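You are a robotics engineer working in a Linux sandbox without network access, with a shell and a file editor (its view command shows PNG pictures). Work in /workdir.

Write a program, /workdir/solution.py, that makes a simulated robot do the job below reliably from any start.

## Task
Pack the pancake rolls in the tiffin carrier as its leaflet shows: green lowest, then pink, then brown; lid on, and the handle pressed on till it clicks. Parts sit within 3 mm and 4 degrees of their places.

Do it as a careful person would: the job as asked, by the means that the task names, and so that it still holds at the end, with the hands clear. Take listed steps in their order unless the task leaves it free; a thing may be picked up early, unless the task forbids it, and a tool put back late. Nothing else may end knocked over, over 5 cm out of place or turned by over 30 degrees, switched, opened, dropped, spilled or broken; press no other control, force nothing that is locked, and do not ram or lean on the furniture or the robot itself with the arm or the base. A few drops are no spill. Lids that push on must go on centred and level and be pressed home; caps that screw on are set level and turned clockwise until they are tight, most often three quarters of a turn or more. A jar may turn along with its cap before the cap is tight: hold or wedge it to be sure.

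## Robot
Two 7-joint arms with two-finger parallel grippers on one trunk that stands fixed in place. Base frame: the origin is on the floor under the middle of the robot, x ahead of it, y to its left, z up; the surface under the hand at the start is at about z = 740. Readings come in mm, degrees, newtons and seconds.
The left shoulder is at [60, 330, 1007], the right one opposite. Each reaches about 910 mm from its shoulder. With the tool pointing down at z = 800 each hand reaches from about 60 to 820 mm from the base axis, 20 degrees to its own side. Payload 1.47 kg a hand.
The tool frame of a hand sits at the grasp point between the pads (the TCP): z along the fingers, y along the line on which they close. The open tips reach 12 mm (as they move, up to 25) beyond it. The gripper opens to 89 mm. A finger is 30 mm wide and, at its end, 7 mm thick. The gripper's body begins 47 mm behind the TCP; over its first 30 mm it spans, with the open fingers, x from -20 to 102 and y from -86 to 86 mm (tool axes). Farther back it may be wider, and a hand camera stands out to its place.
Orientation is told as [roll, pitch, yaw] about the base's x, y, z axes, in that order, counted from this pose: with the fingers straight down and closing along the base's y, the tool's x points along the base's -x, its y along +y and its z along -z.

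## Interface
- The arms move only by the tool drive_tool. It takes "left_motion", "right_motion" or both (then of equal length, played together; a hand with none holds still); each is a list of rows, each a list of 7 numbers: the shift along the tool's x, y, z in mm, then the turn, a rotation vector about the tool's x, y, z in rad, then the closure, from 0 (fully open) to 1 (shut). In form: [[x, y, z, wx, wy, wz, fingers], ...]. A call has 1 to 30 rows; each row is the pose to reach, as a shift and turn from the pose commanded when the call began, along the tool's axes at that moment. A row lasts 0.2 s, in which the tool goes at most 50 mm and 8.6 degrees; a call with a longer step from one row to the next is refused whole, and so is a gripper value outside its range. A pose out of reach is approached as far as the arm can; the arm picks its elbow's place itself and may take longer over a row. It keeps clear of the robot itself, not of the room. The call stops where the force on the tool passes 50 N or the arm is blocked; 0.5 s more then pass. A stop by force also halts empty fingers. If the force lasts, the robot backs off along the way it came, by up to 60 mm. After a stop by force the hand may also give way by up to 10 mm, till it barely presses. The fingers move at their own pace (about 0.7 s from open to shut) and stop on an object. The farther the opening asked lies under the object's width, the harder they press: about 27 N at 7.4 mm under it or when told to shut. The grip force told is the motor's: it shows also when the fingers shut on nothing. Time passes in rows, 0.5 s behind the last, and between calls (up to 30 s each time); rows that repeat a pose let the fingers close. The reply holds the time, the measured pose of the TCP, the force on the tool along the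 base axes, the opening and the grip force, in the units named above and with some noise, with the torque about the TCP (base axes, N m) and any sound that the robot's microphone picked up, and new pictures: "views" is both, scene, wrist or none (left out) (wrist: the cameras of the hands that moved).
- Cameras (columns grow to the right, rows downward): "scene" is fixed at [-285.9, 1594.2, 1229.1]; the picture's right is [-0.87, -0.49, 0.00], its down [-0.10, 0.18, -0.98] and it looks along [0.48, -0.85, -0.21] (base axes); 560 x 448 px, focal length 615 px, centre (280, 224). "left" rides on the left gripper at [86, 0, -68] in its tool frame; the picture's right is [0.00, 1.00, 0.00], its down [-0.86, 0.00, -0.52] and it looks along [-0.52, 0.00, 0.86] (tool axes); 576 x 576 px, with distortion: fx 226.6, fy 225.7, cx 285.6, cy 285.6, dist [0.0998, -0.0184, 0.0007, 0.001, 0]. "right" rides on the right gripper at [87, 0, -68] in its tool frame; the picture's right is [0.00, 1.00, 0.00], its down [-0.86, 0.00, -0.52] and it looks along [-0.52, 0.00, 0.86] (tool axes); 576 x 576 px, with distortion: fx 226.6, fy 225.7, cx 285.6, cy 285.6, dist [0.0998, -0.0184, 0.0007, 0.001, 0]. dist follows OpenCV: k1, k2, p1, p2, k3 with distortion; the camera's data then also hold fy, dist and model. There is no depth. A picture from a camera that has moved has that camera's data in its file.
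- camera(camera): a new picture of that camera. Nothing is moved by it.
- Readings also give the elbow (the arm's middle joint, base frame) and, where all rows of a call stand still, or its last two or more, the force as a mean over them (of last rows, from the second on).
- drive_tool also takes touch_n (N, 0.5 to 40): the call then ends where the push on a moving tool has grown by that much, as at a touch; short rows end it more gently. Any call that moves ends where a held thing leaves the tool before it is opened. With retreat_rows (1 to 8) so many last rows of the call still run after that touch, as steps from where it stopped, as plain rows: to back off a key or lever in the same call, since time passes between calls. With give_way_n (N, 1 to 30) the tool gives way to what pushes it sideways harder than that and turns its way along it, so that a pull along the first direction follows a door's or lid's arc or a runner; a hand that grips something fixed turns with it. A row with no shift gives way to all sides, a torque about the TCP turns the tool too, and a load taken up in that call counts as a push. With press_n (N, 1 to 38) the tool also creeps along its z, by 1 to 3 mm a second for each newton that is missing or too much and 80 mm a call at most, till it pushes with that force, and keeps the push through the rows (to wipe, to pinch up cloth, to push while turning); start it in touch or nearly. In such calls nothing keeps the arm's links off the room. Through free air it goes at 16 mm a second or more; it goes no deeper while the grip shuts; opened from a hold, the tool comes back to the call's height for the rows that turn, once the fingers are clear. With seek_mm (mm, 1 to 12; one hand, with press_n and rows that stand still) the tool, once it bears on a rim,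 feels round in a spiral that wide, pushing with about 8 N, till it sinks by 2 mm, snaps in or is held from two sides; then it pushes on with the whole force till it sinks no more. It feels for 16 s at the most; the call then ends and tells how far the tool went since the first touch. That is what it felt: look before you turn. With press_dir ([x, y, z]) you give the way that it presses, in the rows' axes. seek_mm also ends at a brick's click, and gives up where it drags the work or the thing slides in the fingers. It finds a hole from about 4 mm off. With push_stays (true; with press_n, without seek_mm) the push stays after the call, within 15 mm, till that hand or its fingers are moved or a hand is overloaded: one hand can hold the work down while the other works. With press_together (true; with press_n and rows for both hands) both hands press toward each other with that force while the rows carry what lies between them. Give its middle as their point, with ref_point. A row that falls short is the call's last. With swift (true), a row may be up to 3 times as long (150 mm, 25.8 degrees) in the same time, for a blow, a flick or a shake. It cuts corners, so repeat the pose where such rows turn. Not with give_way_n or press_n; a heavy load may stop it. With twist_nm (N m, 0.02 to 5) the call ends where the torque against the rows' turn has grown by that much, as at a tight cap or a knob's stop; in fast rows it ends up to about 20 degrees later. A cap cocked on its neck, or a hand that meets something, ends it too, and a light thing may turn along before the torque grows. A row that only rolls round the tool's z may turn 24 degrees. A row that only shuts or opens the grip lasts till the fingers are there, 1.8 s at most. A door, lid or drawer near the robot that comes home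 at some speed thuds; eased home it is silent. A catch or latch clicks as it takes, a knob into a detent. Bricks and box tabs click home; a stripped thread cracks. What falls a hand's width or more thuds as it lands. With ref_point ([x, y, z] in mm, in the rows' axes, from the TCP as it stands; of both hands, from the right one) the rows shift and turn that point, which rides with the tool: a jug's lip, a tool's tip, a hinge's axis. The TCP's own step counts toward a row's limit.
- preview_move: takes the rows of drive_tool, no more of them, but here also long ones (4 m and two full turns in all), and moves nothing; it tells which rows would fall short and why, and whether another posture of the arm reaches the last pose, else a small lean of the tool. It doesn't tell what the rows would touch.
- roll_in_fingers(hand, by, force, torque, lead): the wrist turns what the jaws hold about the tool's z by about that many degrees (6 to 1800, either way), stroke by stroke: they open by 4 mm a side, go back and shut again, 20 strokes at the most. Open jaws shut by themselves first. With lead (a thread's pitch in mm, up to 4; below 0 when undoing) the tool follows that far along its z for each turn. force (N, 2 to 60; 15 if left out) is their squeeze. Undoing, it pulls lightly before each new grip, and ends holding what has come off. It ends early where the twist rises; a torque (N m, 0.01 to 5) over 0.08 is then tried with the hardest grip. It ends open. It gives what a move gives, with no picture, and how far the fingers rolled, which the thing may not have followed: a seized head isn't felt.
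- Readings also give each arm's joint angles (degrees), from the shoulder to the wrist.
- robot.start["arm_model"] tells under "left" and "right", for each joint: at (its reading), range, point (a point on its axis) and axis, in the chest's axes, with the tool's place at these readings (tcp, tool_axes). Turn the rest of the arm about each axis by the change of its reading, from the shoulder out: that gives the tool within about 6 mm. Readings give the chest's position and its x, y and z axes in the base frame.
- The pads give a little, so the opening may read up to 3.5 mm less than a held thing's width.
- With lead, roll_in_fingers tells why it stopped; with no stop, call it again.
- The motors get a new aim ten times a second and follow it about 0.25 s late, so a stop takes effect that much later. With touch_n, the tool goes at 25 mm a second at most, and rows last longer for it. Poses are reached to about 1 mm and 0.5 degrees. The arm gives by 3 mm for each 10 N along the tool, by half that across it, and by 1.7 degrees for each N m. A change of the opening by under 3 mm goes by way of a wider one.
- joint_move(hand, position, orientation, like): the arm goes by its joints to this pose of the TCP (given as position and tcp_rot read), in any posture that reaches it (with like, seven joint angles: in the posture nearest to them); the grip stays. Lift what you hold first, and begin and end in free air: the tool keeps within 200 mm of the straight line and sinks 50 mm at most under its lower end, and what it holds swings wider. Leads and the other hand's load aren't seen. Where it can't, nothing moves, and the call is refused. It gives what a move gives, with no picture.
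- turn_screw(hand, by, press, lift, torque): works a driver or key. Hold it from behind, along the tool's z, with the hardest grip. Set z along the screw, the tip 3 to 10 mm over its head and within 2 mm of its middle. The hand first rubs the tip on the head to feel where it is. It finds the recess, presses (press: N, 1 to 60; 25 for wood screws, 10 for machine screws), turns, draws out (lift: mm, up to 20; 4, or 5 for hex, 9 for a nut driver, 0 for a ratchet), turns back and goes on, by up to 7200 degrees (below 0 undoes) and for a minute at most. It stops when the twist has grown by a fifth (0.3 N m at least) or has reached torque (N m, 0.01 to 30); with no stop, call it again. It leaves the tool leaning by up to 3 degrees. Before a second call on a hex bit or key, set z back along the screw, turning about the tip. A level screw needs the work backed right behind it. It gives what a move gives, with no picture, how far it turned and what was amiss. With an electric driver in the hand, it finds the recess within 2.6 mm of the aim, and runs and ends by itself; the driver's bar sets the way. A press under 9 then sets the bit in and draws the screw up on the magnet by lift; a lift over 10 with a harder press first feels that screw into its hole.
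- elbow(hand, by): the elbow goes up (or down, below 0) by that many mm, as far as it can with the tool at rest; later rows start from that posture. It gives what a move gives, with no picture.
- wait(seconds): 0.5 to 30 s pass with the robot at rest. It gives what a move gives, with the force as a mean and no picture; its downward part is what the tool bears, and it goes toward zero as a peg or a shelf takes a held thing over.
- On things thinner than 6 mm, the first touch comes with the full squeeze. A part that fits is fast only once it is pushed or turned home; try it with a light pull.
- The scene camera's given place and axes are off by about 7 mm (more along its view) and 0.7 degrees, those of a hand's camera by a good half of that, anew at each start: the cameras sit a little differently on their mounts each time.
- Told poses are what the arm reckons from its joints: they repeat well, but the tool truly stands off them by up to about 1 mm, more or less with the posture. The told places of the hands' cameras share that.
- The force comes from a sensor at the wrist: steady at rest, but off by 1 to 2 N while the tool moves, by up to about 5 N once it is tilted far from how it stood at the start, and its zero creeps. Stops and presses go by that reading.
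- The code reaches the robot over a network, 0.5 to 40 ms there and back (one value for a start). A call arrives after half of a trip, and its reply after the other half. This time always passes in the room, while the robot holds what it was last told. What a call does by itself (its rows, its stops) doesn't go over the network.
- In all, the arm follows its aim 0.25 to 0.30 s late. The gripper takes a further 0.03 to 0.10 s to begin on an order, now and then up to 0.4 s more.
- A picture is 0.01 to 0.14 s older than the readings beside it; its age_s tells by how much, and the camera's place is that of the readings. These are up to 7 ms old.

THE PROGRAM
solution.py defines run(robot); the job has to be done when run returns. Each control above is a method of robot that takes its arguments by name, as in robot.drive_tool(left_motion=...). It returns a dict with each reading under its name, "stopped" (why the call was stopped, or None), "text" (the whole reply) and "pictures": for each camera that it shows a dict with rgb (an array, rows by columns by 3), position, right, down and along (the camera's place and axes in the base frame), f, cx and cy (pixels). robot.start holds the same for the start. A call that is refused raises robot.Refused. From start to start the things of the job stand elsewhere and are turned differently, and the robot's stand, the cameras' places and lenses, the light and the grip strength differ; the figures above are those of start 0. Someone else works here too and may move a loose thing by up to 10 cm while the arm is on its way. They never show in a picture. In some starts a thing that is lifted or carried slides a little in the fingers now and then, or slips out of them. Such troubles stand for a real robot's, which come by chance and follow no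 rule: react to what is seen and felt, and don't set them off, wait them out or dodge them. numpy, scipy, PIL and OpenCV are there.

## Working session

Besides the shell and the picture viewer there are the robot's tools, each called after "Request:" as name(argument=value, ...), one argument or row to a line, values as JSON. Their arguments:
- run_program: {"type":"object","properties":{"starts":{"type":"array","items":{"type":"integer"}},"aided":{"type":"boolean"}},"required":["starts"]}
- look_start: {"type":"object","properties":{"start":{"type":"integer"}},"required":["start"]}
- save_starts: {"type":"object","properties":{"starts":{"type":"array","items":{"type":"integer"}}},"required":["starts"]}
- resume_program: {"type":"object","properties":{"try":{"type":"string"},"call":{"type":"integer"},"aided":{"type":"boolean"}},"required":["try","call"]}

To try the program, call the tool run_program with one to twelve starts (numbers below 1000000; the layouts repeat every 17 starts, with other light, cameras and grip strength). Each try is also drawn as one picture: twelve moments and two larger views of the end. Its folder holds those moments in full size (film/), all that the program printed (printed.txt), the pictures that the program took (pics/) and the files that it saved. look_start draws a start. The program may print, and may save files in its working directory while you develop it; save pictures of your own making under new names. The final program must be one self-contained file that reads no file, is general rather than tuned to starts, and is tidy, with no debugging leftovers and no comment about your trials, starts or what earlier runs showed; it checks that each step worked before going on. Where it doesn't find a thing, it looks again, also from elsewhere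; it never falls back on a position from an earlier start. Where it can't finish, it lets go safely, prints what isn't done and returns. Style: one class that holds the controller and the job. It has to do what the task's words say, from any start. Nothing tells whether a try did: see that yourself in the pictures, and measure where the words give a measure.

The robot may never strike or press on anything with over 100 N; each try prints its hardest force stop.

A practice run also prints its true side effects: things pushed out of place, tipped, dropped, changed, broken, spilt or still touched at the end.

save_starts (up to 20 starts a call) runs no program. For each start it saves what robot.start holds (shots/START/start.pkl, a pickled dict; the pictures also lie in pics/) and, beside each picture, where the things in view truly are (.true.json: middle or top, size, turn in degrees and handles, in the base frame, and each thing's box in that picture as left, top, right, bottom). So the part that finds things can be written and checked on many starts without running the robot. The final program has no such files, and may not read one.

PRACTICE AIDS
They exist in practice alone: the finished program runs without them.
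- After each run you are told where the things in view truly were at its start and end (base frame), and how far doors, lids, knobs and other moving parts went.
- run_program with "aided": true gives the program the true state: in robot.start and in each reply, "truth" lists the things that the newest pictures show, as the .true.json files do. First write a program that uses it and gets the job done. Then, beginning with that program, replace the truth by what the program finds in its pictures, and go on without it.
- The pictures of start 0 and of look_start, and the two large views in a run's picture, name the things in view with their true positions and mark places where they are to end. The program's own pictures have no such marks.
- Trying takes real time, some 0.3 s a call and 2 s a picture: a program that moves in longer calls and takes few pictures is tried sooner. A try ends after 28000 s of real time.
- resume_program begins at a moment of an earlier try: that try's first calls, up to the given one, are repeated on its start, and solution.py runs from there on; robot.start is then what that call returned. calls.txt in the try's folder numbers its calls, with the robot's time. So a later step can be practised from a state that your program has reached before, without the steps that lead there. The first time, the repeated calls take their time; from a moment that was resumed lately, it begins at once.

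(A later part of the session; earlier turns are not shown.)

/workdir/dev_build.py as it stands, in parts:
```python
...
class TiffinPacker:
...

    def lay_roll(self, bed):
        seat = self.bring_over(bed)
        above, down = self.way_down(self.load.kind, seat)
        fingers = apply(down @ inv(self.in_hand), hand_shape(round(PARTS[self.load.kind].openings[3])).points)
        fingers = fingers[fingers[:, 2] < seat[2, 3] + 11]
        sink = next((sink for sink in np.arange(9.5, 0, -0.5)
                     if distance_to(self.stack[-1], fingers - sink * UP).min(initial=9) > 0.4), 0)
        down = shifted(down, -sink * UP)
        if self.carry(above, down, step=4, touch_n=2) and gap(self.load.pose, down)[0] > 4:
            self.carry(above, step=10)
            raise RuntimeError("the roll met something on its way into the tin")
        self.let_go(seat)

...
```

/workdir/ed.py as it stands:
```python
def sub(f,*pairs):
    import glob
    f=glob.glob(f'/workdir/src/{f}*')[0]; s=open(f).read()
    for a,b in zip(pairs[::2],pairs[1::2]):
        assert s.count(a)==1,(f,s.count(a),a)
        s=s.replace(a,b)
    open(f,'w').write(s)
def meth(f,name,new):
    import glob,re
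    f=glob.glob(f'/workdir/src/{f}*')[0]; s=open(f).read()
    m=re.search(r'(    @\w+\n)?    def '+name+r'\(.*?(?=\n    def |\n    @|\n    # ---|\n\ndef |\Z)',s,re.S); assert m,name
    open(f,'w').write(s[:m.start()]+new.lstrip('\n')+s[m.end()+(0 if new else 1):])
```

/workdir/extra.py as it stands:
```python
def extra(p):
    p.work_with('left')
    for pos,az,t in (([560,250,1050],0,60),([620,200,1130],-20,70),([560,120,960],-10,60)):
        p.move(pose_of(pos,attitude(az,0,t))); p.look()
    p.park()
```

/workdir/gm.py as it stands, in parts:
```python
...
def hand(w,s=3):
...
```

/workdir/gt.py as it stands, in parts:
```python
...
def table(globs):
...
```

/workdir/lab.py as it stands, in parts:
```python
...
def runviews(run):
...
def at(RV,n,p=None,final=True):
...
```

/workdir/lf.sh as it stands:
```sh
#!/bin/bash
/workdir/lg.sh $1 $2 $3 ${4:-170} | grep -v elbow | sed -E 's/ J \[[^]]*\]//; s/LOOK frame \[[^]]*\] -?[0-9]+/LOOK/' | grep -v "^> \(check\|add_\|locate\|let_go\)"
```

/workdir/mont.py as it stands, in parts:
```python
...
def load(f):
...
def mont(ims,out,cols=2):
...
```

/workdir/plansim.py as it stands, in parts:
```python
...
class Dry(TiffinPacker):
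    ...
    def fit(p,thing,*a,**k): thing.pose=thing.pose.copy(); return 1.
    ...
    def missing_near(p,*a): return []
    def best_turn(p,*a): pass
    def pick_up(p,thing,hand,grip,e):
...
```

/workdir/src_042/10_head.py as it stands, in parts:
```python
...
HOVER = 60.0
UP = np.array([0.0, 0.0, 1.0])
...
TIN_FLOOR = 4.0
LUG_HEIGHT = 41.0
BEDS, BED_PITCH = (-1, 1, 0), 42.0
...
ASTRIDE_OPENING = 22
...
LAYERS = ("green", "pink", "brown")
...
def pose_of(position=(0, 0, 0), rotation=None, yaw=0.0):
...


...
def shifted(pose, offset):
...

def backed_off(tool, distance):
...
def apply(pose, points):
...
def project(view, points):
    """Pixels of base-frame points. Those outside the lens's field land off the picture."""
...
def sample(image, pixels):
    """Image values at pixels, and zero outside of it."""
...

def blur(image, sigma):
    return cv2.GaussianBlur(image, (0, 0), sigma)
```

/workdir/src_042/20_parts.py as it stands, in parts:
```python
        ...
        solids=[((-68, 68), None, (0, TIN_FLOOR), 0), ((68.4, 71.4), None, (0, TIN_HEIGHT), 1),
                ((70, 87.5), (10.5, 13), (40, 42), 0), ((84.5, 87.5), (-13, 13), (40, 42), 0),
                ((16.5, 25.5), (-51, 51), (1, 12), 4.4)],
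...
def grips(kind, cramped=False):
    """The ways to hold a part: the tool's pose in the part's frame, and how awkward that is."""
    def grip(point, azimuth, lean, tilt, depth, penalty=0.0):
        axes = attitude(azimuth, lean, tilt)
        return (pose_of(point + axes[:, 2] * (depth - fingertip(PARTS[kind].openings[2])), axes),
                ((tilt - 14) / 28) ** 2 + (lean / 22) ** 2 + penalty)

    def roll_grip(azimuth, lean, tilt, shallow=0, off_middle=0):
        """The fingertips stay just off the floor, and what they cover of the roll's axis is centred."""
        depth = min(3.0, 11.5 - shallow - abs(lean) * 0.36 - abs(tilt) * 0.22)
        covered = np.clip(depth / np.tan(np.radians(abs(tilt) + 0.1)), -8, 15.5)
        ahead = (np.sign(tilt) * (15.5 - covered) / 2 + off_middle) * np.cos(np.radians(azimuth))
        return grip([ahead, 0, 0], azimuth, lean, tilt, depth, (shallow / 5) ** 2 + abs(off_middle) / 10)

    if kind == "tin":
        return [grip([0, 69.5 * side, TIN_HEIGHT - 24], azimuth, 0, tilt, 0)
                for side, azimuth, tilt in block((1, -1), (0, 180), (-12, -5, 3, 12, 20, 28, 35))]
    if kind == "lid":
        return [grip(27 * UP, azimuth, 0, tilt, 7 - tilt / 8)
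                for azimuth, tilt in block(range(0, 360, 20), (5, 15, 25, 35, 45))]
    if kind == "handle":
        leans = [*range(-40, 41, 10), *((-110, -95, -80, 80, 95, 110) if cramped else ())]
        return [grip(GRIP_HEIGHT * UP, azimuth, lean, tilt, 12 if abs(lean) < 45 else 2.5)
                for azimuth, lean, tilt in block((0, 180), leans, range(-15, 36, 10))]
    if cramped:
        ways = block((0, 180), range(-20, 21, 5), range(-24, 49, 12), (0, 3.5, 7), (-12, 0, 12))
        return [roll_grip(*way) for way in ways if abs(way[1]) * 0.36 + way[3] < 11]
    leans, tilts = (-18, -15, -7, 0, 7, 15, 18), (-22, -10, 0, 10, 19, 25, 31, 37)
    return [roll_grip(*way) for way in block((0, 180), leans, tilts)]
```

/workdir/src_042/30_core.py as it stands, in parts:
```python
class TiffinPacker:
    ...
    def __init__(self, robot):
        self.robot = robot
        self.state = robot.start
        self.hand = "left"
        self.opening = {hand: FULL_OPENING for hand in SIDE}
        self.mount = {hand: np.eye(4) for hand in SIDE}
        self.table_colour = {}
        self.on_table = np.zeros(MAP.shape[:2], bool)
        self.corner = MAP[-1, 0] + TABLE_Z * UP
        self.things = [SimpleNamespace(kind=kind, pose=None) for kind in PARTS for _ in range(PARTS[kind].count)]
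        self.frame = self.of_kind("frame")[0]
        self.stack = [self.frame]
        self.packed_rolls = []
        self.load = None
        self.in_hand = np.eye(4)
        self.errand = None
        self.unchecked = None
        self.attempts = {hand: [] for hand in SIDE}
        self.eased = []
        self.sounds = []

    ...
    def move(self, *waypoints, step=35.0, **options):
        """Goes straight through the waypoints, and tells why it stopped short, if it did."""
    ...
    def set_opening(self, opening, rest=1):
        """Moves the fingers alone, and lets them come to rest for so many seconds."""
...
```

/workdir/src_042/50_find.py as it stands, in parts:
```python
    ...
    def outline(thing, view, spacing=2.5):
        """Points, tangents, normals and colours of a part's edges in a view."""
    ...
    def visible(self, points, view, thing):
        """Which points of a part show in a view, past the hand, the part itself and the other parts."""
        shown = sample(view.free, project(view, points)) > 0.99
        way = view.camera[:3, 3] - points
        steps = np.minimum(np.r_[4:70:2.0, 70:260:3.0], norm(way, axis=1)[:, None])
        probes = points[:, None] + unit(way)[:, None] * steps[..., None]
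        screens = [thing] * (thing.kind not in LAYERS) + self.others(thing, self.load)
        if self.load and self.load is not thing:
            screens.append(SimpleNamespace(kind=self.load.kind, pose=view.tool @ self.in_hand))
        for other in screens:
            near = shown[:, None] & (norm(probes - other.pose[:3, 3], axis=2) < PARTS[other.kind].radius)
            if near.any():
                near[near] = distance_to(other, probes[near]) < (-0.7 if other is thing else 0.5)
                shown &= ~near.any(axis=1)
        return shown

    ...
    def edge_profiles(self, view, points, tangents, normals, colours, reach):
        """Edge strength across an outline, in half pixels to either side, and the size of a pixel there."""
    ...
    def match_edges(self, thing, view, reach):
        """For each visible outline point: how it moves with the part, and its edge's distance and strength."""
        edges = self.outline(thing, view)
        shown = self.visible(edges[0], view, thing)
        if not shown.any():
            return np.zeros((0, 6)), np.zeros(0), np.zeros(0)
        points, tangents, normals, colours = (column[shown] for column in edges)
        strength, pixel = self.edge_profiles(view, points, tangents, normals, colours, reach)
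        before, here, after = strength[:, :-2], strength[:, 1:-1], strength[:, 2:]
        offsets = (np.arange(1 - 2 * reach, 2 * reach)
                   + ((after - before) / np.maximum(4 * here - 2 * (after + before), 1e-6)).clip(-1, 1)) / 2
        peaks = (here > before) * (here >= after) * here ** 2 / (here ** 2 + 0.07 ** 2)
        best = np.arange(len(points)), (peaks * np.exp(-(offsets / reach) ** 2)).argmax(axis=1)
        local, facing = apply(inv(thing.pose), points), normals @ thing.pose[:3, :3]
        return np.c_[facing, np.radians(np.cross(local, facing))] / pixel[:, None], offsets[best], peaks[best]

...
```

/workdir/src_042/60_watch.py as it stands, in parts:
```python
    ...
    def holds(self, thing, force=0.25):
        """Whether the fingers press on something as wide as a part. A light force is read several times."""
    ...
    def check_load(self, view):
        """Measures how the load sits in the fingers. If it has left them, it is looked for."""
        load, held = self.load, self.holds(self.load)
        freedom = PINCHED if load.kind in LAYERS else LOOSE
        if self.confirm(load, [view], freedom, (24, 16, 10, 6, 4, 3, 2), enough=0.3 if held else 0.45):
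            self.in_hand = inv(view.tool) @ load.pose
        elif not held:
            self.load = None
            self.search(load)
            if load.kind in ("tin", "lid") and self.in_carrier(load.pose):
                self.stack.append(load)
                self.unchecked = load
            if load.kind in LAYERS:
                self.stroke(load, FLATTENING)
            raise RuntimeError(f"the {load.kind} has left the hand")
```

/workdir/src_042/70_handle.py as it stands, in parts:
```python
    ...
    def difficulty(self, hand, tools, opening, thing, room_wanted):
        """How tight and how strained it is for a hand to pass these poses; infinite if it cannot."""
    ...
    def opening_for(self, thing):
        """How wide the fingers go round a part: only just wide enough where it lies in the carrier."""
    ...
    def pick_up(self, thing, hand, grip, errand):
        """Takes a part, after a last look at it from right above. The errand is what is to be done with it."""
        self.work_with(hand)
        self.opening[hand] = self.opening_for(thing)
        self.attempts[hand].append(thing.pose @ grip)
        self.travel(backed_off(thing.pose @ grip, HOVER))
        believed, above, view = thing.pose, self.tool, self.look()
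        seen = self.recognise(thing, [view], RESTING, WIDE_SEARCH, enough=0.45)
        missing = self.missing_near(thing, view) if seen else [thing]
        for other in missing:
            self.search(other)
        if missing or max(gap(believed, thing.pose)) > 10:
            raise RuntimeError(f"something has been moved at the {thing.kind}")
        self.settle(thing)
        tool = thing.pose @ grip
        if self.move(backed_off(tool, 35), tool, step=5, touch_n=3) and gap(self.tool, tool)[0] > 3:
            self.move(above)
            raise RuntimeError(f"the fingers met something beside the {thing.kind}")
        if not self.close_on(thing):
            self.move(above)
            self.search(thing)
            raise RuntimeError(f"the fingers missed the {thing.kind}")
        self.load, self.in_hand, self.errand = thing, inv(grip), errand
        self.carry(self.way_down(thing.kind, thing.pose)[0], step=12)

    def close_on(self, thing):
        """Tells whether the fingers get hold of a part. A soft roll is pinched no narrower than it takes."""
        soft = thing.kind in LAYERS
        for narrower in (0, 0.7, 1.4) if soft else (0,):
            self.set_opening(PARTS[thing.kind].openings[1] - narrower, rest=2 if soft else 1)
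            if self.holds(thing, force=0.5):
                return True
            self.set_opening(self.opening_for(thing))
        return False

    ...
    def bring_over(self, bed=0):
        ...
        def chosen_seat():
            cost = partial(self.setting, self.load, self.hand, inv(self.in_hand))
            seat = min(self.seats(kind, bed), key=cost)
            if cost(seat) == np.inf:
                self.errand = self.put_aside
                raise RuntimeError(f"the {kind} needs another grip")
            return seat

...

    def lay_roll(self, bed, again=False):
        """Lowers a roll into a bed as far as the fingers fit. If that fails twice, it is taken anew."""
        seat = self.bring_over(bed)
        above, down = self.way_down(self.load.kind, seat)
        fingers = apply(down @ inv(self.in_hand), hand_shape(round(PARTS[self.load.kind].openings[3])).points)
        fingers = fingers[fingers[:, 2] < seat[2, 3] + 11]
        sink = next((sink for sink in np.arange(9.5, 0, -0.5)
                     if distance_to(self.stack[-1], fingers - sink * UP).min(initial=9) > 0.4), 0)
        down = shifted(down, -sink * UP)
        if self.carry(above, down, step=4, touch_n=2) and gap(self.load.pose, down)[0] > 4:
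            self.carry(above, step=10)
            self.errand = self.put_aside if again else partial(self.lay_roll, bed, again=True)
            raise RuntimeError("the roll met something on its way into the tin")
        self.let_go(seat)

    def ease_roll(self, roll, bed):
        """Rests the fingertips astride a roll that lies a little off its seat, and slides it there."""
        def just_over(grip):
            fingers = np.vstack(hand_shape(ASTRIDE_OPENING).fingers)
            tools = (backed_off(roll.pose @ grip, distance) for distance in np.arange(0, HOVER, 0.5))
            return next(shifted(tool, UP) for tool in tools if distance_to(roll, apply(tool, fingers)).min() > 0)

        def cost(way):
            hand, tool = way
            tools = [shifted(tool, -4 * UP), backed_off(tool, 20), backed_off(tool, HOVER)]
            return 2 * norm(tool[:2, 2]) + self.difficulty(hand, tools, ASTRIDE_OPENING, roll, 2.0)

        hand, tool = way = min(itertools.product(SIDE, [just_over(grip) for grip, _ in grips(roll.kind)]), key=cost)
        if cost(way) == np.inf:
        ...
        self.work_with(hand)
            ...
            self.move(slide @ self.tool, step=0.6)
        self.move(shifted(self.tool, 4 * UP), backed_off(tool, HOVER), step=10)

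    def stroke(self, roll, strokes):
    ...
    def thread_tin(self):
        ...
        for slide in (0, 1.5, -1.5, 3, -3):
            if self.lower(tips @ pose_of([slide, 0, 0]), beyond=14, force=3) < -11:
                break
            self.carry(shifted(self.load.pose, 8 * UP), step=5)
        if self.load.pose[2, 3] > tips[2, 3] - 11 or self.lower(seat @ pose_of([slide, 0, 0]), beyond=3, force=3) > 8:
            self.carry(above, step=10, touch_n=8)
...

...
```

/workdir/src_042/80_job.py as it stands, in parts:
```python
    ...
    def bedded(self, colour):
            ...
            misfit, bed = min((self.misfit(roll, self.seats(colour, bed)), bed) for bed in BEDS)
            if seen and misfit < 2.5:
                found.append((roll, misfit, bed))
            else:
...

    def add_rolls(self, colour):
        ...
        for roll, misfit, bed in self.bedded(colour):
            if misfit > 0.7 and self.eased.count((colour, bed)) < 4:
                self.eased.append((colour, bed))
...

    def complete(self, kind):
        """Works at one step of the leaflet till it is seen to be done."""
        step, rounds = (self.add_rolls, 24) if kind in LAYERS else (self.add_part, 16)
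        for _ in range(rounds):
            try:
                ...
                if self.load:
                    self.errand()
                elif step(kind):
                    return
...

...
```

```bash
cd /workdir && ls runs/042_start38 && cat gt.py && grep -il "broken" -r runs --include=*.txt | head; cat lq.sh
```

```text
calls.txt
film
film.png
log.txt
pics
printed.txt
rec.pkl
solution.py
"""table of all roll grips"""
from lab import *
import re
def nums(s): return [float(x) for x in re.findall(r'-?\d+\.?\d*',s)]
def drives(l):
    m=re.match(r' +#(\d+) t\d+ drive (\w) (\d+) (\{.*\})? *\[([^]]*)\] \[([^]]*)\] F \[([^]]*)\] w (\S+) (\S+)',l)
    if m: return SimpleNamespace(n=int(m[1]),h=m[2],rows=int(m[3]),T=pose_of(nums(m[5]),Rotation.from_euler('xyz',nums(m[6]),degrees=True).as_matrix()@FINGERS_DOWN),w=float(m[8]),f=float(m[9]),F=nums(m[7]),touch='as much as was asked' in l,left='left the tool' in l)
def table(globs):
  R=[]
  for d in sorted(sum((glob.glob(f'runs/{a}') for a in globs),[])):
    try: L=open(d+'/log.txt').read().splitlines()
    except: continue
    cur=None
    for l in L:
        if l.startswith('> pick_up'):
            s=l.split(); cur=None
            if s[2] in LAYERS:
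                c=nums(l[l.index('['):]); cur=SimpleNamespace(run=d[5:],kind=s[2],hand=s[3],c=c,dr=[],fit=None,out=None,lifted=None); R.append(cur)
        if not cur: continue
        x=drives(l)
        if x and cur.fit is not None: cur.dr.append(x)
        m=re.match(r' +fit (\w+) \[[^]]*\] sup (\S+) \[([^]]*)\] (\S+)(.*err \[([^]]*)\] yaw (\S+) tilt \S+/(\d+))?',l)
        if m and m[1]==cur.kind and not cur.dr:
            cur.fit=pose_of(nums(m[3]),yaw=float(m[4])); cur.err=np.array(nums(m[6])) if m[6] else None; cur.ttilt=int(m[8]) if m[6] else None
        if l.startswith(('> lay_roll','> put_aside')) and cur.lifted is None: cur.lifted=len(cur.dr)-1
        if l.startswith('> let_go'): cur.out='ok'; cur=None
        elif l.startswith('> search '+cur.kind): cur.out='lost' if cur.lifted is not None else 'miss'; cur=None
  return R
if __name__=='__main__':
  for r in table(sys.argv[1:]):
    if r.lifted is None: continue
    g=r.dr[r.lifted-1]; up=r.dr[r.lifted]
    true=shifted(r.fit,-r.err) if r.err is not None else r.fit
    loc=apply(inv(g.T),true[:3,3])
    rest=r.dr[r.lifted:]
    print('%-12s #%3d %s %s lean %3d tilt %3d rolltilt %s roll-in-tool %s closings %d w %.1f F %.1f | %.1f %.1f %s %s'%(r.run,g.n,r.kind[0],r.hand[0],r.c[4],r.c[5],r.ttilt,np.round(loc,1),r.lifted-1,g.w,g.f,up.w,up.f,r.out,'LEFT w%.1f'%max(x.w for x in rest if x.left) if any(x.left for x in rest) else ''))
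#!/bin/bash
# quiet log: no LOOK state, only fits with decent support
/workdir/lf.sh $1 $2 $3 400 | sed -E 's/LOOK .*/LOOK/' | grep -v "sup 0\.[0-3]\|fit frame" | cut -c1-${4:-140}
```

```bash
cd /workdir && cat > gt2.py <<'EOF'
from gt import *
for r in table(sys.argv[1:]):
    if r.lifted is None: continue
    c=r.dr[:r.lifted]
    # skip approach
    seq=[(x.rows,x.w,x.f,'L' if x.left else '') for x in c[1:]]
    rest=r.dr[r.lifted:]
    m=np.mean([x.f for x in rest[:3]])
    if len(seq)>1 or r.out!='ok' or m<1.0:
        print(r.run,c[0].n,r.kind[0],' '.join('%d:%.1f/%.1f%s'%s for s in seq),'|',' '.join('%.1f/%.1f%s'%(x.w,x.f,'L' if x.left else '') for x in rest[:5]),r.out)
EOF
python gt2.py '042*'
```

```text
042_start35 182 g 10:24.4/0.0L 10:24.4/0.2 1:24.4/0.1 1:24.4/0.2 1:24.4/0.1 5:35.7/0.1 10:24.1/1.3 | 24.1/0.8 24.1/0.5 23.5/1.0 24.1/1.3 24.1/1.0 ok
042_start35 260 p 10:24.9/1.9L 10:24.9/1.8 | 24.9/0.8 24.9/1.0 24.9/1.3 24.9/0.7 24.9/1.3 ok
042_start35 284 p 10:24.9/0.4L 10:24.9/0.7 1:24.9/0.7 1:24.9/0.4 1:24.9/1.5 | 24.9/0.9 24.9/1.6 24.9/1.3 24.9/1.1 24.9/1.2 ok
042_start36 583 p 10:25.2/1.1L 10:25.2/1.3 | 24.8/0.9 24.8/1.0 24.8/0.8 24.8/0.6 24.8/0.9 ok
042_start38 174 g 10:26.0/0.0L 10:24.8/1.1 | 24.8/0.7 24.8/0.7 24.8/0.9 24.8/1.0 24.8/0.9 ok
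042_start38 232 p 10:24.8/0.1L 10:24.8/0.7 1:24.8/0.3 1:24.8/0.0 1:24.8/0.0 5:35.6/0.0 10:23.9/0.8 1:23.9/0.6 1:23.9/0.2 1:23.9/0.6 | 23.6/0.1 23.6/0.0 23.6/0.0 23.6/0.0 lost
042_start38 262 p 10:24.8/0.1 1:24.8/0.1 1:24.8/0.1 1:24.8/0.1 5:35.6/0.0 10:23.9/0.2 1:23.9/0.7 1:23.9/0.2 1:23.9/0.5 5:36.0/0.0 10:23.6/0.9 1:23.2/0.5 1:23.6/0.7 1:23.6/1.0 | 23.2/0.6 23.2/0.7 23.2/0.9 23.2/0.1 23.2/1.1 ok
042_start38 327 p 10:24.5/0.1L 10:24.8/0.7 1:24.8/0.6 1:24.8/0.6 1:24.8/0.8 | 24.8/0.5 24.8/1.2 24.8/0.8 24.8/1.1 24.8/0.5 ok
042_start38 411 b 10:24.8/2.4L 10:24.8/1.9 | 24.8/1.8 24.8/1.6 24.8/1.8 24.8/2.4 24.8/1.3 ok
042_start38 440 b 10:23.9/0.2L 10:23.9/0.5 1:23.9/0.5 1:23.9/1.0 1:23.9/0.1 | 23.9/0.5 23.9/0.6 23.9/0.5 23.9/1.3 23.9/0.1 lost
042_start38 502 b 10:24.5/0.1 1:24.5/0.0 1:24.5/0.0 1:24.5/0.0 5:35.6/0.1 10:23.6/0.7 1:23.6/0.4 1:23.6/0.5 1:23.6/0.6 | 23.9/0.7 23.6/0.3 23.6/1.3 23.9/0.7 23.9/0.8 ok
042_start40 117 g 10:24.3/1.5L 10:24.3/1.3 | 24.3/1.2 24.3/0.6 24.3/0.9 24.3/0.7 24.3/0.7 ok
042_start40 319 p 10:24.8/0.5L 10:24.8/1.2 | 24.8/0.3 24.8/0.5 24.8/0.4 24.8/0.6 24.3/0.1 lost
042_start40 357 p 10:24.8/0.7 1:25.3/1.2 1:25.3/1.4 | 24.8/0.5 24.8/1.2 24.8/0.9 24.8/1.2 24.8/0.4 ok
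042_start40 467 b 10:24.0/0.4L 10:24.3/1.2 | 24.3/0.6 24.3/1.2 24.3/1.0 24.3/0.7 24.3/0.9 ok
042_start41 110 g 10:25.2/1.3L 10:25.2/0.9 1:25.2/1.7 | 25.2/1.4 25.2/1.5 25.2/1.1 25.2/1.6 25.2/1.4 ok
042_start41 134 g 10:24.4/0.5L 10:24.4/0.2 1:24.4/0.1 1:24.4/0.7 1:24.4/0.6 5:36.3/0.1 10:23.9/1.6 | 23.9/0.8 23.9/0.8 23.9/0.7 23.9/0.4 23.9/1.7 ok
042_start41 215 p 10:25.2/2.0L 10:25.2/2.2 | 25.2/2.2 25.2/2.1 25.2/1.7 25.2/1.1 25.2/2.0 ok
042_start41 355 b 10:24.8/0.7L 10:24.8/1.7 | 24.8/1.7 24.8/1.6 24.8/1.7 24.8/1.4 24.8/1.3 ok
042_start43 106 g 10:25.0/1.9L 10:25.0/1.5 | 25.0/1.8 25.0/1.6 25.0/1.3 25.0/1.2 25.0/2.0 ok
042_start43 133 g 10:27.2/0.0L 10:25.3/0.3 1:25.3/0.8 1:25.3/0.1 1:25.3/0.3 5:35.8/0.0 10:24.0/0.7L 10:23.7/1.0 | 23.7/0.1 23.7/0.7 23.7/0.3 23.7/0.5 23.7/0.5 ok
042_start45 152 g 10:24.9/0.7L 10:24.9/0.7 1:24.9/0.7 1:24.9/0.9 1:24.9/0.6 | 24.9/0.7 24.9/0.7 24.9/0.7 24.9/0.6 24.9/0.9 ok
042_start45 236 g 10:25.2/0.7 1:25.2/1.6 | 25.2/1.2 25.2/1.4 25.2/1.4 25.2/1.1 25.2/1.1 ok
042_start45 318 p 10:25.2/0.3L 10:25.2/0.3 1:25.2/0.8 1:25.2/0.6 1:25.2/0.9 | 25.2/0.7 25.2/1.0 24.9/0.5 25.2/1.3 25.2/1.2 ok
042_start45 463 b 10:25.2/0.9 1:25.2/1.2 | 25.2/1.5 25.2/1.3 25.2/1.7 25.2/1.0 25.2/1.7 ok
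042_start47 133 g 10:24.8/1.6L 10:24.8/1.6 | 24.8/1.8 24.8/1.4 24.8/1.8 24.8/2.2 24.8/1.8 ok
042_start47 153 g 10:25.2/0.8 1:25.2/1.0 1:25.2/1.1 1:25.2/1.4 | 25.2/1.7 25.2/1.1 25.2/0.6 25.2/1.3 25.2/1.5 ok
042_start47 245 p 10:24.8/1.6L 10:24.8/1.2 | 24.8/1.2 24.8/1.3 24.8/1.9 24.8/1.8 24.8/2.1 ok
042_start49 322 p 10:24.3/0.5L 10:24.3/0.7 1:24.3/0.4 1:24.3/0.4 1:24.3/0.3 5:36.1/0.0 10:23.6/0.6 1:23.6/1.3 1:23.6/1.0 1:23.6/0.2 | 23.6/1.0 23.6/0.9 23.6/0.6 23.6/0.9 23.6/0.6 ok
042_start49 411 b 10:24.7/0.3L 10:24.7/0.7 1:24.7/0.1 1:24.7/0.7 1:24.7/0.5 5:35.7/0.1 10:23.9/0.3L 10:24.3/0.1 1:24.3/0.6 1:24.3/0.7 1:24.3/0.9 | 23.9/0.1 23.9/0.2 23.9/0.1 23.9/0.1 lost
042_start49 529 b 10:24.7/0.0 1:24.7/0.9 1:24.7/0.8 1:24.7/0.9 | 24.3/0.1 24.3/0.0 24.3/0.1 24.3/0.0 lost
042_start49 556 b 10:24.3/0.1 1:24.3/0.1 1:24.3/0.0 1:24.3/0.0 5:35.7/0.1 10:23.9/0.7 1:23.9/0.7 1:23.9/0.1 1:23.9/0.7 | 23.9/1.0 23.9/1.0 23.6/1.2 23.9/0.7 23.6/0.1 ok
042_start50 353 p 10:24.8/0.0L 10:24.8/0.2 1:24.8/0.1 1:24.8/0.2 1:24.8/0.0 5:35.6/0.0 10:24.0/0.6 1:24.0/0.8 1:24.0/1.0 1:24.0/0.4 | 24.0/0.7 24.0/0.8 24.3/1.0 24.3/1.1 24.3/1.3 ok
042_start50 424 p 10:24.8/1.9L 10:24.8/1.9 | 24.8/2.1 24.8/1.3 24.8/1.6 24.8/1.2 24.8/1.5 ok
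```

```bash
cd /workdir && python - <<'EOF'
from ed import *
meth('50','best_turn','''
    def best_turn(self, thing, views, within=90, step=2.0):
        """Turns a round part so that its lugs or posts lie on the strongest edges."""
        def score(pose):
            total = 0.0
            for view in views:
                edges = self.outline(SimpleNamespace(kind=thing.kind, pose=pose), view)
                outer = norm(apply(inv(pose), edges[0])[:, :2], axis=1) > 74
                strength = self.edge_profiles(view, *(column[outer] for column in edges), 2)[0].max(axis=1)
                total += (sureness(strength) - 0.5) @ in_picture(view, edges[0][outer])
            return total

        thing.pose = max((thing.pose @ pose_of(yaw=yaw) for yaw in np.arange(-within, within, step)), key=score)
''')
sub('50','''        shown = sample(view.free, project(view, points)) > 0.99
''','''        shown = in_picture(view, points)
''','''(here >= after) * here ** 2 / (here ** 2 + 0.07 ** 2)''','''(here >= after) * sureness(here)''')
sub('10','''def blur(image, sigma):
    return cv2.GaussianBlur(image, (0, 0), sigma)


''','''def in_picture(view, points):
    """Which base-frame points lie in a view and beside the hand."""
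    return sample(view.free, project(view, points)) > 0.99


def blur(image, sigma):
    return cv2.GaussianBlur(image, (0, 0), sigma)


def sureness(contrast):
    """From 0 to 1, how surely a contrast is an edge rather than grain."""
    return contrast ** 2 / (contrast ** 2 + 0.07 ** 2)
''','LUG_HEIGHT = 41.0','LUG_HEIGHT = 33.5')
sub('60','''            self.in_hand = inv(view.tool) @ load.pose
''','''            if load.kind == "tin":
                self.best_turn(load, [view], within=12, step=0.5)
            self.in_hand = inv(view.tool) @ load.pose
''')
sub('20','''((70, 87.5), (10.5, 13), (40, 42), 0), ((84.5, 87.5), (-13, 13), (40, 42), 0),''','''((70, 87), (10.5, 13.2), (LUG_HEIGHT, 41), 0), ((84.2, 87), (-13.2, 13.2), (LUG_HEIGHT, 41), 0),''',
'''TIN_HEIGHT - 24], azimuth, 0, tilt, 0)''','''TIN_HEIGHT - 12], azimuth, 0, tilt, 12)''','(-12, -5, 3, 12, 20, 28, 35)','(-12, -2, 8, 19, 28, 35)')
sub('70','beyond=14, force=3) < -11:','beyond=20, force=3) < -17:','tips[2, 3] - 11 or','tips[2, 3] - 17 or',
'''        self.load, self.in_hand, self.errand = thing, inv(grip), errand
''','''        self.load, self.in_hand, self.errands = thing, inv(grip), [errand] * 3
''',
'''                self.errand = self.put_aside
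''','''                self.errands.clear()
''',
'''    def lay_roll(self, bed, again=False):
        """Lowers a roll into a bed as far as the fingers fit. If that fails twice, it is taken anew."""''','''    def lay_roll(self, bed):
        """Lowers a roll into a bed as far as the fingers fit."""''',
'''            self.errand = self.put_aside if again else partial(self.lay_roll, bed, again=True)
''','',
'self.difficulty(hand, tools, ASTRIDE_OPENING, roll, 2.0)','self.difficulty(hand, tools, self.opening_for(roll), roll, 2.0)',
'''        self.move(shifted(self.tool, 4 * UP), backed_off(tool, HOVER), step=10)
''','''        self.set_opening(self.opening_for(roll))
        self.move(shifted(self.tool, 4 * UP), backed_off(tool, HOVER), step=10)
''',
'''            if self.holds(thing, force=0.5):''','''            if self.holds(thing, force=0.9 - narrower / 3):''')
sub('30','self.errand = None','self.errands = []')
sub('80','''        step, rounds = (self.add_rolls, 24) if kind in LAYERS else (self.add_part, 16)
        for _ in range(rounds):''','''        step = self.add_rolls if kind in LAYERS else self.add_part
        for _ in range(32):''','''                    self.errand()
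''','''                    errand = self.errands.pop() if self.errands else self.put_aside
                    errand()
''','misfit > 0.7 and','misfit > 0.8 and','misfit < 2.5','misfit < 6')
EOF
grep -n "errand" resume.py plansim.py; cat plansim.py resume.py
```

```text
resume.py:17:        p.errand={'tin':p.thread_tin,'lid':p.set_lid,'handle':p.press_handle}.get(p.load.kind,p.put_aside)
"""Kinematic dry run of the job on the true layouts (no pictures)."""
from kin2 import *
import time
class Fake:
    class Refused(Exception): pass
    def __init__(s):
        s.T={h:pose_of([540,240*SIDE[h],1080],attitude(0)) for h in SIDE}; s.q={h:ik(h,[-91,-16,92,97,16,82,0],s.T[h]) for h in SIDE}; s.Q=[]; s.ne=0; s.w={h:89. for h in SIDE}; s.n=0; s.start={**s.rep(),'arm_model':AM,'chest position':[0,0,1007]}
    def rep(s):
        d={'stopped':None,'text':'heard: snap'}
        for h in SIDE: d.update({h+'_position':s.T[h][:3,3],h+'_tcp_rot':Rotation.from_matrix(s.T[h][:3,:3]@FINGERS_DOWN).as_euler('xyz',degrees=True),h+'_grip_width':s.w[h],h+'_grip_force':1.,h+'_ft_force':[0,0,0],h+'_ft_torque':[0,0,0],h+'_joint angles':s.q[h],h+'_elbow':fk(h,s.q[h])[1][3]})
        return d
    def drive_tool(s,**k):
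        s.n+=1
        R=np.array(k.get('left_motion') or k.get('right_motion'))
        if k.get('touch_n')==3 and len(R)>26 and 27<norm(R[-1,:3])<29: return {**s.rep(),'stopped':'touch'}
        for h in SIDE:
            if h+'_motion' in k:
                for r in np.array(k[h+'_motion']):
                    g=s.T[h]@nudge(np.r_[r[:3],np.degrees(r[3:6])]); s.q[h]=ik(h,s.q[h],g,n=2)
                    s.Q.append([*s.q[h],-SIDE[h]*swivel(h,s.q[h]),house(s.q['right']),gap(fk(h,s.q[h])[0],g)[0]])
                r=np.array(k[h+'_motion'][-1]); s.T[h]=s.T[h]@nudge(np.r_[r[:3],np.degrees(r[3:6])]); s.w[h]=max(89*(1-r[6]),s.minw)
        return {**s.rep(),'stopped':None}
    minw=0
    def elbow(s,hand,by):
        s.ne+=1; q=s.q[hand]; z=fk(hand,q)[1][3,2]+by
        for _ in range(60):
            _,P,A=fk(hand,q); nv=np.linalg.svd(np.c_[np.cross(A,s.T[hand][:3,3]-P)/1000,A*.3].T)[2][-1]
            if abs(P[3,2]-z)<1: break
            q=ik(hand,q+nv*np.clip((z-P[3,2])/(fk(hand,q+nv)[1][3,2]-P[3,2]),-4,4),s.T[hand],n=1)
        s.q[hand]=q; return s.rep()
def world(s,rng=None):
    TT=[t for t in tthings(truth(s)) if 'tray' not in t.kind]
    c=np.mean([t.pose[:3,3] for t in TT if t.kind in('tin','lid')],0)
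    dx=50 if c[0]>655 else 0; dy=round((c[1]-370)/50)*50
    TT+=[SimpleNamespace(kind='red tray',pose=pose_of([*c[:2],740],yaw=yaw_of([t for t in TT if t.kind=='lid'][0].pose))),SimpleNamespace(kind='leaflet',pose=pose_of([810+dx,-79+dy,740],yaw=-90)@PARTS['leaflet'].stance)]
    TT+=[t for t in tthings(truth(s)) if t.kind=='white tray'] or [SimpleNamespace(kind='white tray',pose=pose_of([618+dx,-220+dy,740],yaw=-90))]
    return TT,np.array([995+dx*.7,-530+dy,740.])
class Dry(TiffinPacker):
    def survey(p):
        for p.hand in SIDE: p.park()
    def look(p): p.pics+=1; return SimpleNamespace(tool=p.tool)
    def fit(p,thing,*a,**k): thing.pose=thing.pose.copy(); return 1.
    def still_there(p,*a): return True
    def missing_near(p,*a): return []
    def best_turn(p,*a): pass
    def pick_up(p,thing,hand,grip,e):
        p.robot.minw=PARTS[thing.kind].openings[2]
        p.log.append('%s/%s %s %.1f'%(thing.kind[:2],hand[0],p.coordinates(thing.pose@grip)[3:].round().astype(int).tolist(),p.cost)); super().pick_up(thing,hand,grip,e)
    def fetch(p,thing,plan,e): p.cost=plan[0]; return super().fetch(thing,plan,e)
if __name__=='__main__':
  for s in map(int,sys.argv[1:]):
    t0=time.time(); p=Dry(Fake()); p.things,p.corner=world(s); p.frame=p.of_kind('frame')[0]; p.stack=[p.frame]; p.pics=0; p.cost=-1; p.log=[]
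    print('start',s,p.frame.pose[:2,3],round(yaw_of(p.frame.pose))); p.pack(); print('  ',' | '.join(p.log).replace(', ',',')); print('   pics',p.pics,'calls',p.robot.n,'t %.0f'%(time.time()-t0),flush=True); Q=np.array(p.robot.Q); print('   ',Q.min(0).round().astype(int),Q.max(0).round().astype(int),'elbows',p.robot.ne)
"""resume.py RUN CALL [extra.py]: builds solution.py that restores the packer's beliefs at that look."""
from lab import *
import base64
run,n=sys.argv[1],int(sys.argv[2]); RV=runviews(run); r=RV[n][0]; last=RV[max(RV)][0]
st=pickle.load(open('shots/%d/start.pkl'%(int(run.split('start')[1])%17),'rb'))
S=dict(things=[None if q is None else q.tolist() for k,q in r['things']],load=r['load'],mount={h:m.tolist() for h,m in last['mount'].items()},colour={h:m.tolist() for h,m in last['colour'].items()},corner=last['corner'].tolist(),hand=r['view'].hand,start={k:st[k] for k in('arm_model','chest position')})
code='''
_S=%r
def _restore(p):
    p.robot.start={**p.robot.start,**_S['start']}; p.state=p.robot.start; p.hand=_S['hand']; p.robot.n=%d
    p.mount={h:np.array(m) for h,m in _S['mount'].items()}; p.table_colour={h:np.float32(m) for h,m in _S['colour'].items()}; p.corner=np.array(_S['corner'])
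    p.on_table=(MAP[...,0]<p.corner[0])&(MAP[...,0]>p.corner[0]-750)&(MAP[...,1]>p.corner[1])
    p.opening={h:p.state[h+'_grip_width'] for h in SIDE}
    for t,q in zip(p.things,_S['things']): t.pose=None if q is None else np.array(q)
    if _S['load'] is not None:
        p.load=p.things[_S['load']]; p.in_hand=inv(p.tool)@p.load.pose; p.opening[p.hand]=PARTS[p.load.kind].openings[1]
        p.errand={'tin':p.thread_tin,'lid':p.set_lid,'handle':p.press_handle}.get(p.load.kind,p.put_aside)
    ins=sorted([t for t in p.others(p.frame,p.load) if p.in_carrier(t.pose) and PARTS[t.kind].openings],key=lambda t:t.pose[2,3])
    p.stack+=[t for t in ins if t.kind not in LAYERS]; p.packed_rolls=[t for t in ins if t.kind in LAYERS and t.pose[2,3]<p.stack[-1].pose[2,3]]
    p.skip=[0,1,3,5,7,8][len(p.stack)-1]
    if 'before' in globals(): before(p)
_c=Dev.complete
def _complete(p,k):
    p.skip-=1
    if p.skip<0: _c(p,k)
Dev.survey=_restore; Dev.complete=_complete
'''%(json.loads(json.dumps(S,default=lambda o:o.tolist())),n)
open('solution.py','w').write(''.join(open(f).read() for f in sorted(glob.glob('src/*.py'))+['dev.py'])+code+''.join(open(f).read() for f in sys.argv[3:]))
```

```bash
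cd /workdir && sed -i "s/p.errand={'tin':p.thread_tin,'lid':p.set_lid,'handle':p.press_handle}.get(p.load.kind,p.put_aside)/p.errands=[{'tin':p.thread_tin,'lid':p.set_lid,'handle':p.press_handle}.get(p.load.kind,p.put_aside)]*3/" resume.py && awk 'length>120{print FILENAME":"FNR": "$0}' src/*.py; cat src/*.py > /tmp/final.py; python - <<'EOF'
import re
s=open('/tmp/final.py').read()
for n in set(re.findall(r'\b[A-Z][A-Z_]{2,}\b',s)):
    if len(re.findall(r'\b'+n+r'\b',s))<2: print('unused const',n)
for n in re.findall(r'def (\w+)',s):
    if len(re.findall(r'\b'+n+r'\b',s))<2: print('unused def',n)
EOF
python -m pyflakes /tmp/final.py; python -m pycodestyle --max-line-length=120 /tmp/final.py | head -30
```

```text
src/10_head.py:66: MAP = np.stack(np.meshgrid(np.arange(180, 1150, MAP_STEP), np.arange(-750, 700, MAP_STEP), 0.0, indexing="ij"), -1)[:, :, 0]
src/20_parts.py:33:                            falls=[nudge(np.array(fall)) for fall in falls], openings=openings, skin=skin, radius=radius, corners=corners)
src/20_parts.py:63:         outlines=[(ring(70.1, 43.8), "dark", 1.2), (ring(70.1, 43.8), "light", -1.2), (ring(65.2, TIN_FLOOR), "leaf", 0),
src/20_parts.py:75:         outlines=[(lathe((8.3, -44.7), (10.3, -42.6), (10.3, 42.6), (8.3, 44.7))[:, ::-1] + GRIP_HEIGHT * UP, "brown", 0),
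src/20_parts.py:85: # after feeling the floor, and their way. One pushes a roll along. The other just clears a roll that lies flat, and turns
src/30_core.py:163:             near = near[((near > corners.min(axis=0) - abs(least)) & (near < corners.max(axis=0) + abs(least))).all(axis=1)]
src/70_handle.py:59:         takes = sorted(((awkward + self.taking(thing, hand, grip), hand, grip) for hand in SIDE for grip, awkward in ways),
src/80_job.py:31:         self.things += [SimpleNamespace(kind="tin", pose=shifted(self.frame.pose, (BASE_HEIGHT + TIN_HEIGHT * level) * UP))
src/80_job.py:92:                 not self.in_carrier(rolls[order[0]].pose), sum(min(plans[pair][0], 30) for pair in zip(order, beds))))[0]
unused const TCP
unused const INTER_LINEAR
unused def __init__
unused def run
python3.13: No module named pyflakes
python3.13: No module named pycodestyle
```

```bash
cd /workdir && cat fin.py && python fin.py '042*'
```

```text
"""fin.py GLOB: true offsets of the packed rolls from their beds (tin frame), from the last look of each layer."""
from lab import *
for r in sorted(glob.glob('runs/'+sys.argv[1])):
    R=pickle.load(open(r+'/rec.pkl','rb')); out={}
    for a in R:
        T=a['truth']; f=[t for t in T if t['name']=='carrier frame']
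        if not f: continue
        for lv,k in enumerate(LAYERS):
            tin=[t for t in T if t['name']=='enamel tin' and norm(np.subtract(t['centre'],f[0]['centre'])[:2])<8 and abs(t['centre'][2]-767-45*lv)<4]
            if not tin: continue
            F=pose_of(tin[0]['centre'],yaw=tin[0]['yaw'])
            rolls=[(apply(inv(F),t['centre']),t) for t in T if NAME.get(t['name'])==k]
            rolls=sorted([(x,t) for x,t in rolls if norm(x[:2])<60 and abs(x[2]+6)<8],key=lambda e:e[0][0])
            if len(rolls)==3: out[k]=' '.join('(%.1f,%.1f|%d,%d)'%(wrap(x[0],42),x[1],wrap(t['yaw']-tin[0]['yaw'],90),t['tilt'])+('!' if norm([wrap(x[0],42),x[1]])>2.5 else '') for x,t in rolls)
    print(r[5:],*[k[0]+' '+v for k,v in out.items()])
042_start35 g (0.7,0.7|0,0) (-1.0,-0.1|0,0) (0.2,0.4|0,0) p (0.7,1.4|-1,0) (-0.1,1.0|0,0) (-0.8,-0.4|0,0) b (1.0,-1.6|0,0) (-0.1,1.0|0,0) (0.1,0.7|0,0)
042_start36 g (0.2,0.0|-1,0) (0.2,-1.0|0,0) (-0.0,-1.0|0,0) p (-0.8,-0.2|-1,0) (-0.0,0.0|0,0) (0.9,-0.8|-1,0) b (-0.9,0.8|0,0) (0.0,0.0|0,0) (-1.6,1.7|0,0)
042_start38 g (1.0,-0.3|-1,0) (1.0,-1.0|-1,0) (-0.0,-0.7|1,0) p (0.0,0.0|1,0) (0.0,-1.0|-1,0) (-1.0,0.0|-1,1) b (0.0,0.0|0,0) (-1.0,1.0|0,0) (0.0,0.0|-1,0)
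042_start39 g (0.9,-0.9|0,0) (1.1,0.9|0,0) (1.0,-0.3|0,0) p (0.0,1.2|1,0) (-1.1,-0.9|0,0) (-1.0,-0.1|0,0) b (1.0,0.1|0,0) (1.0,-0.1|0,0) (0.2,1.8|1,0)
042_start40 g (1.9,0.9|1,0) (0.1,-1.0|0,0) (-1.0,0.1|-1,1) p (0.0,-1.2|1,0) (0.0,0.0|0,180) (-1.0,0.1|0,0) b (1.0,0.6|0,0) (0.0,-1.0|-1,0) (-1.0,0.4|0,0)
042_start41 g (1.0,-0.3|0,1) (-1.0,-1.0|0,0) (0.0,0.3|0,0) p (0.0,1.0|-1,0) (0.0,0.0|-1,0) (0.0,1.0|-1,0) b (0.0,0.7|-1,0) (0.0,0.0|0,0) (-1.0,0.3|0,0)
042_start43
042_start44 g (1.0,0.9|1,0) (-0.9,1.1|0,0) (1.2,1.0|-1,0) p (-1.1,0.0|1,0) (0.0,0.0|0,0) (0.0,-0.9|0,0) b (-0.2,-2.1|0,0) (-0.0,0.0|1,0) (-0.8,1.1|1,0)
042_start45 g (-0.0,0.0|1,0) (0.0,-2.0|0,0) (0.0,1.0|0,0) p (-1.0,0.0|0,0) (1.0,0.0|0,0) (0.0,1.0|0,0) b (-0.0,-0.3|0,0) (1.0,-0.0|-1,0) (0.0,0.3|0,0)
042_start47 g (0.8,0.4|1,0) (0.1,-1.0|0,0) (0.2,-0.3|0,0) p (1.0,-1.1|-1,0) (1.0,0.1|0,0) (0.1,-0.8|-1,0) b (-0.1,0.1|0,0) (-1.0,-0.1|0,0) (-0.8,-1.1|-1,0)
042_start49 g (1.0,-1.0|1,0) (0.0,1.0|0,0) (2.0,0.0|-1,0) p (2.0,0.0|0,0) (1.0,-1.0|0,0) (0.0,0.0|0,0) b (1.0,1.3|0,0) (1.0,0.0|0,1) (-1.0,0.7|-1,0)
042_start50 g (1.0,-1.4|-1,0) (1.0,-1.0|-1,0) (1.0,-0.5|0,0) p (-1.1,0.7|1,0) (-1.0,-0.1|0,0) (1.0,1.3|-1,1)
```

```bash
cd /workdir && python - <<'EOF'
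from lab import *
RV=runviews('042_start40')
ims=[]
for n,(r,f) in RV.items():
    T=[t for t in r['truth'] if 'pink' in t['name'] and t['tilt']>150]
    if T and r['load'] is None:
        p,v=at(RV,n); c=project(v,np.array(T[0]['centre'],float)); d=norm(v.camera[:3,3]-T[0]['centre'])
        print(n,T[0]['centre'],c,d)
        if d<260 and (c>80).all() and (c<490).all():
            x,y=c.astype(int); ims.append(cv2.resize(v.rgb[y-80:y+80,x-80:x+80].astype(np.uint8),None,fx=3,fy=3,interpolation=cv2.INTER_CUBIC))
mont(ims[:4],'/tmp/a.png',2)
EOF
```

```text
342 [523.0, -110.0, 756.0] [336.09 337.8 ] 370.9342273136558
345 [523.0, -110.0, 756.0] [282.66 238.21] 313.00899257426994
348 [523.0, -110.0, 756.0] [338.87 342.93] 354.5764189573155
356 [523.0, -110.0, 756.0] [279.78 279.43] 180.1583298745639
375 [449.0, 41.0, 806.0] [282.61 197.65] 249.09727641302678
378 [449.0, 41.0, 806.0] [283.65 197.62] 249.19862330588205
387 [449.0, 41.0, 806.0] [314.79 635.92] 449.3236799527992
406 [449.0, 41.0, 806.0] [260.17 234.76] 261.08215222179217
409 [449.0, 41.0, 806.0] [259.53 235.93] 262.5085102907836
412 [449.0, 41.0, 806.0] [ 42.76 538.04] 226.4461722429295
435 [449.0, 41.0, 806.0] [255.33 227.01] 253.32369786334743
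443 [449.0, 41.0, 806.0] [-207.95  353.67] 187.40810921808642
461 [449.0, 41.0, 806.0] [249.99 234.65] 264.8793776611151
466 [449.0, 41.0, 806.0] [  -0.75 -119.7 ] 302.4633608013724
485 [449.0, 41.0, 806.0] [313.65 228.01] 253.22760002517896
487 [449.0, 41.0, 806.0] [313.11 229.7 ] 253.5791006618899
496 [449.0, 41.0, 806.0] [427.25 724.37] 567.8622954075693
516 [449.0, 41.0, 806.0] [287.59 221.46] 278.70479510481283
518 [449.0, 41.0, 806.0] [287.64 221.41] 278.60587652289786
530 [449.0, 41.0, 806.0] [423.09 574.68] 403.1626250856221
550 [449.0, 41.0, 806.0] [282.99 200.46] 348.36454947886995
```

View /tmp/a.png

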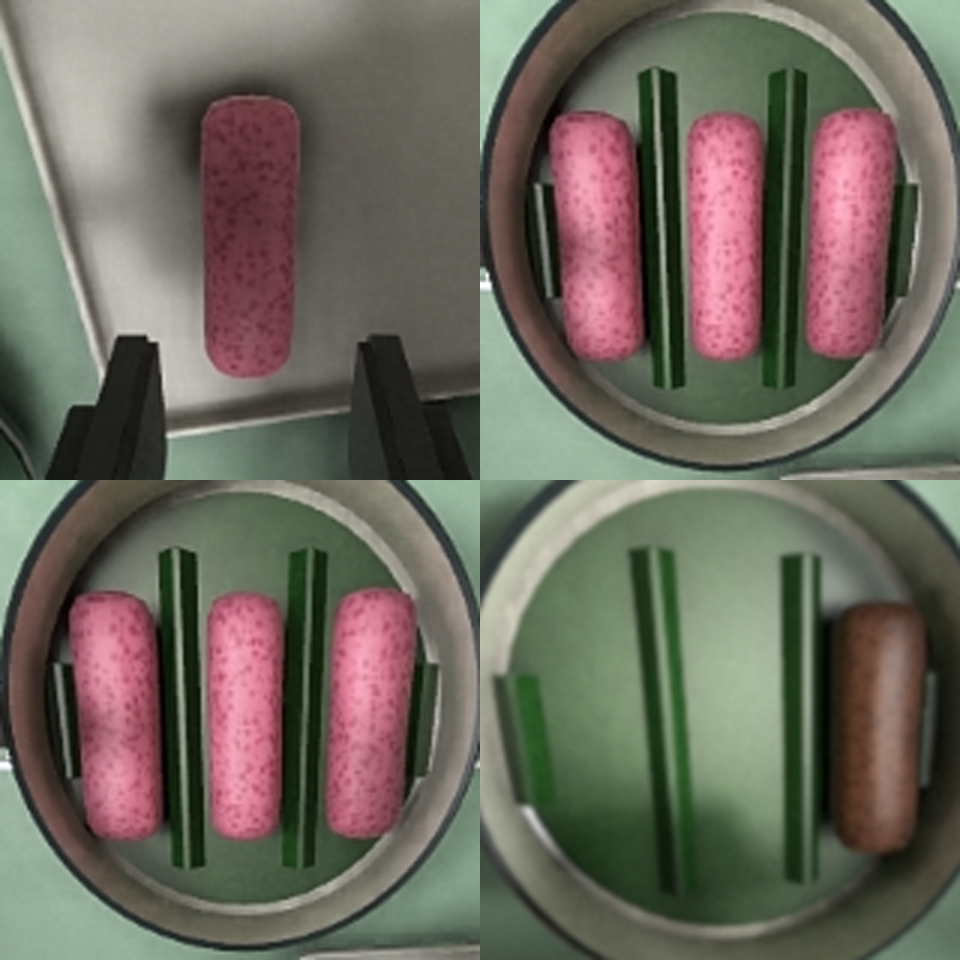

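```bash
cd /workdir && python - <<'EOF'
from lab import *
import os
for d in sorted(glob.glob('runs/*/rec.pkl')):
    try: R=pickle.load(open(d,'rb'))
    except: continue
    seen={}
    for r in R:
        if not isinstance(r,dict) or r.get('load') is not None: continue
        for t in r['truth']:
            if 'roll' in t['name'] and t['tilt']>4: seen.setdefault((t['name'][:2],tuple(t['centre']),t['tilt']),[]).append(r['view'].n)
    if seen: print(d[5:-8],'; '.join('%s %s t%d n%d-%d'%(k[0],np.array(k[1]).astype(int),k[2],v[0],v[-1]) for k,v in seen.items()))
EOF
```

```text
016_start15 pi [513  15 752] t180 n368-408; pi [513  14 752] t180 n414-428; pi [657   4 806] t180 n442-472
031_start18 gr [681 109 762] t139 n260-355; gr [680 112 762] t139 n364-375; gr [672 110 762] t139 n384-399; gr [652 112 762] t139 n413-740
031_start24 pi [ 806 -212  758] t39 n229-261; pi [658  66 808] t39 n278-483
031_start28 gr [568  -6 752] t180 n218-223
031_start29 br [ 430 -122  754] t40 n427-487; br [610  70 853] t40 n501-561
031_start30 br [ 353 -178  753] t80 n738-753; br [421   3 852] t80 n784-791; br [421   8 852] t80 n802-807; br [421   6 852] t80 n821-1094
033_start20 pi [ 526 -129  758] t39 n674-674; pi [ 528 -130  763] t76 n689-689; pi [ 527 -128  757] t81 n693-803; pi [400   9 753] t37 n767-767; pi [399  14 753] t79 n780-780; pi [402  12 753] t77 n784-803; pi [401  13 753] t87 n799-799
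034_start20 br [ 519 -226  763] t15 n968-968; br [ 520 -224  761] t10 n986-986; br [ 560 -314  772] t39 n1044-1044; br [ 561 -314  758] t37 n1048-1048; br [ 554 -315  757] t80 n1060-1060; br [ 551 -315  756] t99 n1064-1064; br [ 548 -315  756] t80 n1078-1078; br [ 549 -316  756] t80 n1082-1082; br [ 550 -317  756] t80 n1096-1096; br [ 552 -318  756] t80 n1100-1118; br [ 551 -318  756] t80 n1114-1114
040_start28 gr [568  -6 752] t180 n229-229; gr [534  26 752] t180 n236-245; gr [560  -2 752] t180 n252-264; gr [543  14 752] t180 n269-272
041_start28 gr [568  -6 752] t180 n230-288
042_start40 pi [ 523 -110  756] t180 n342-356; pi [449  41 806] t180 n375-550
```

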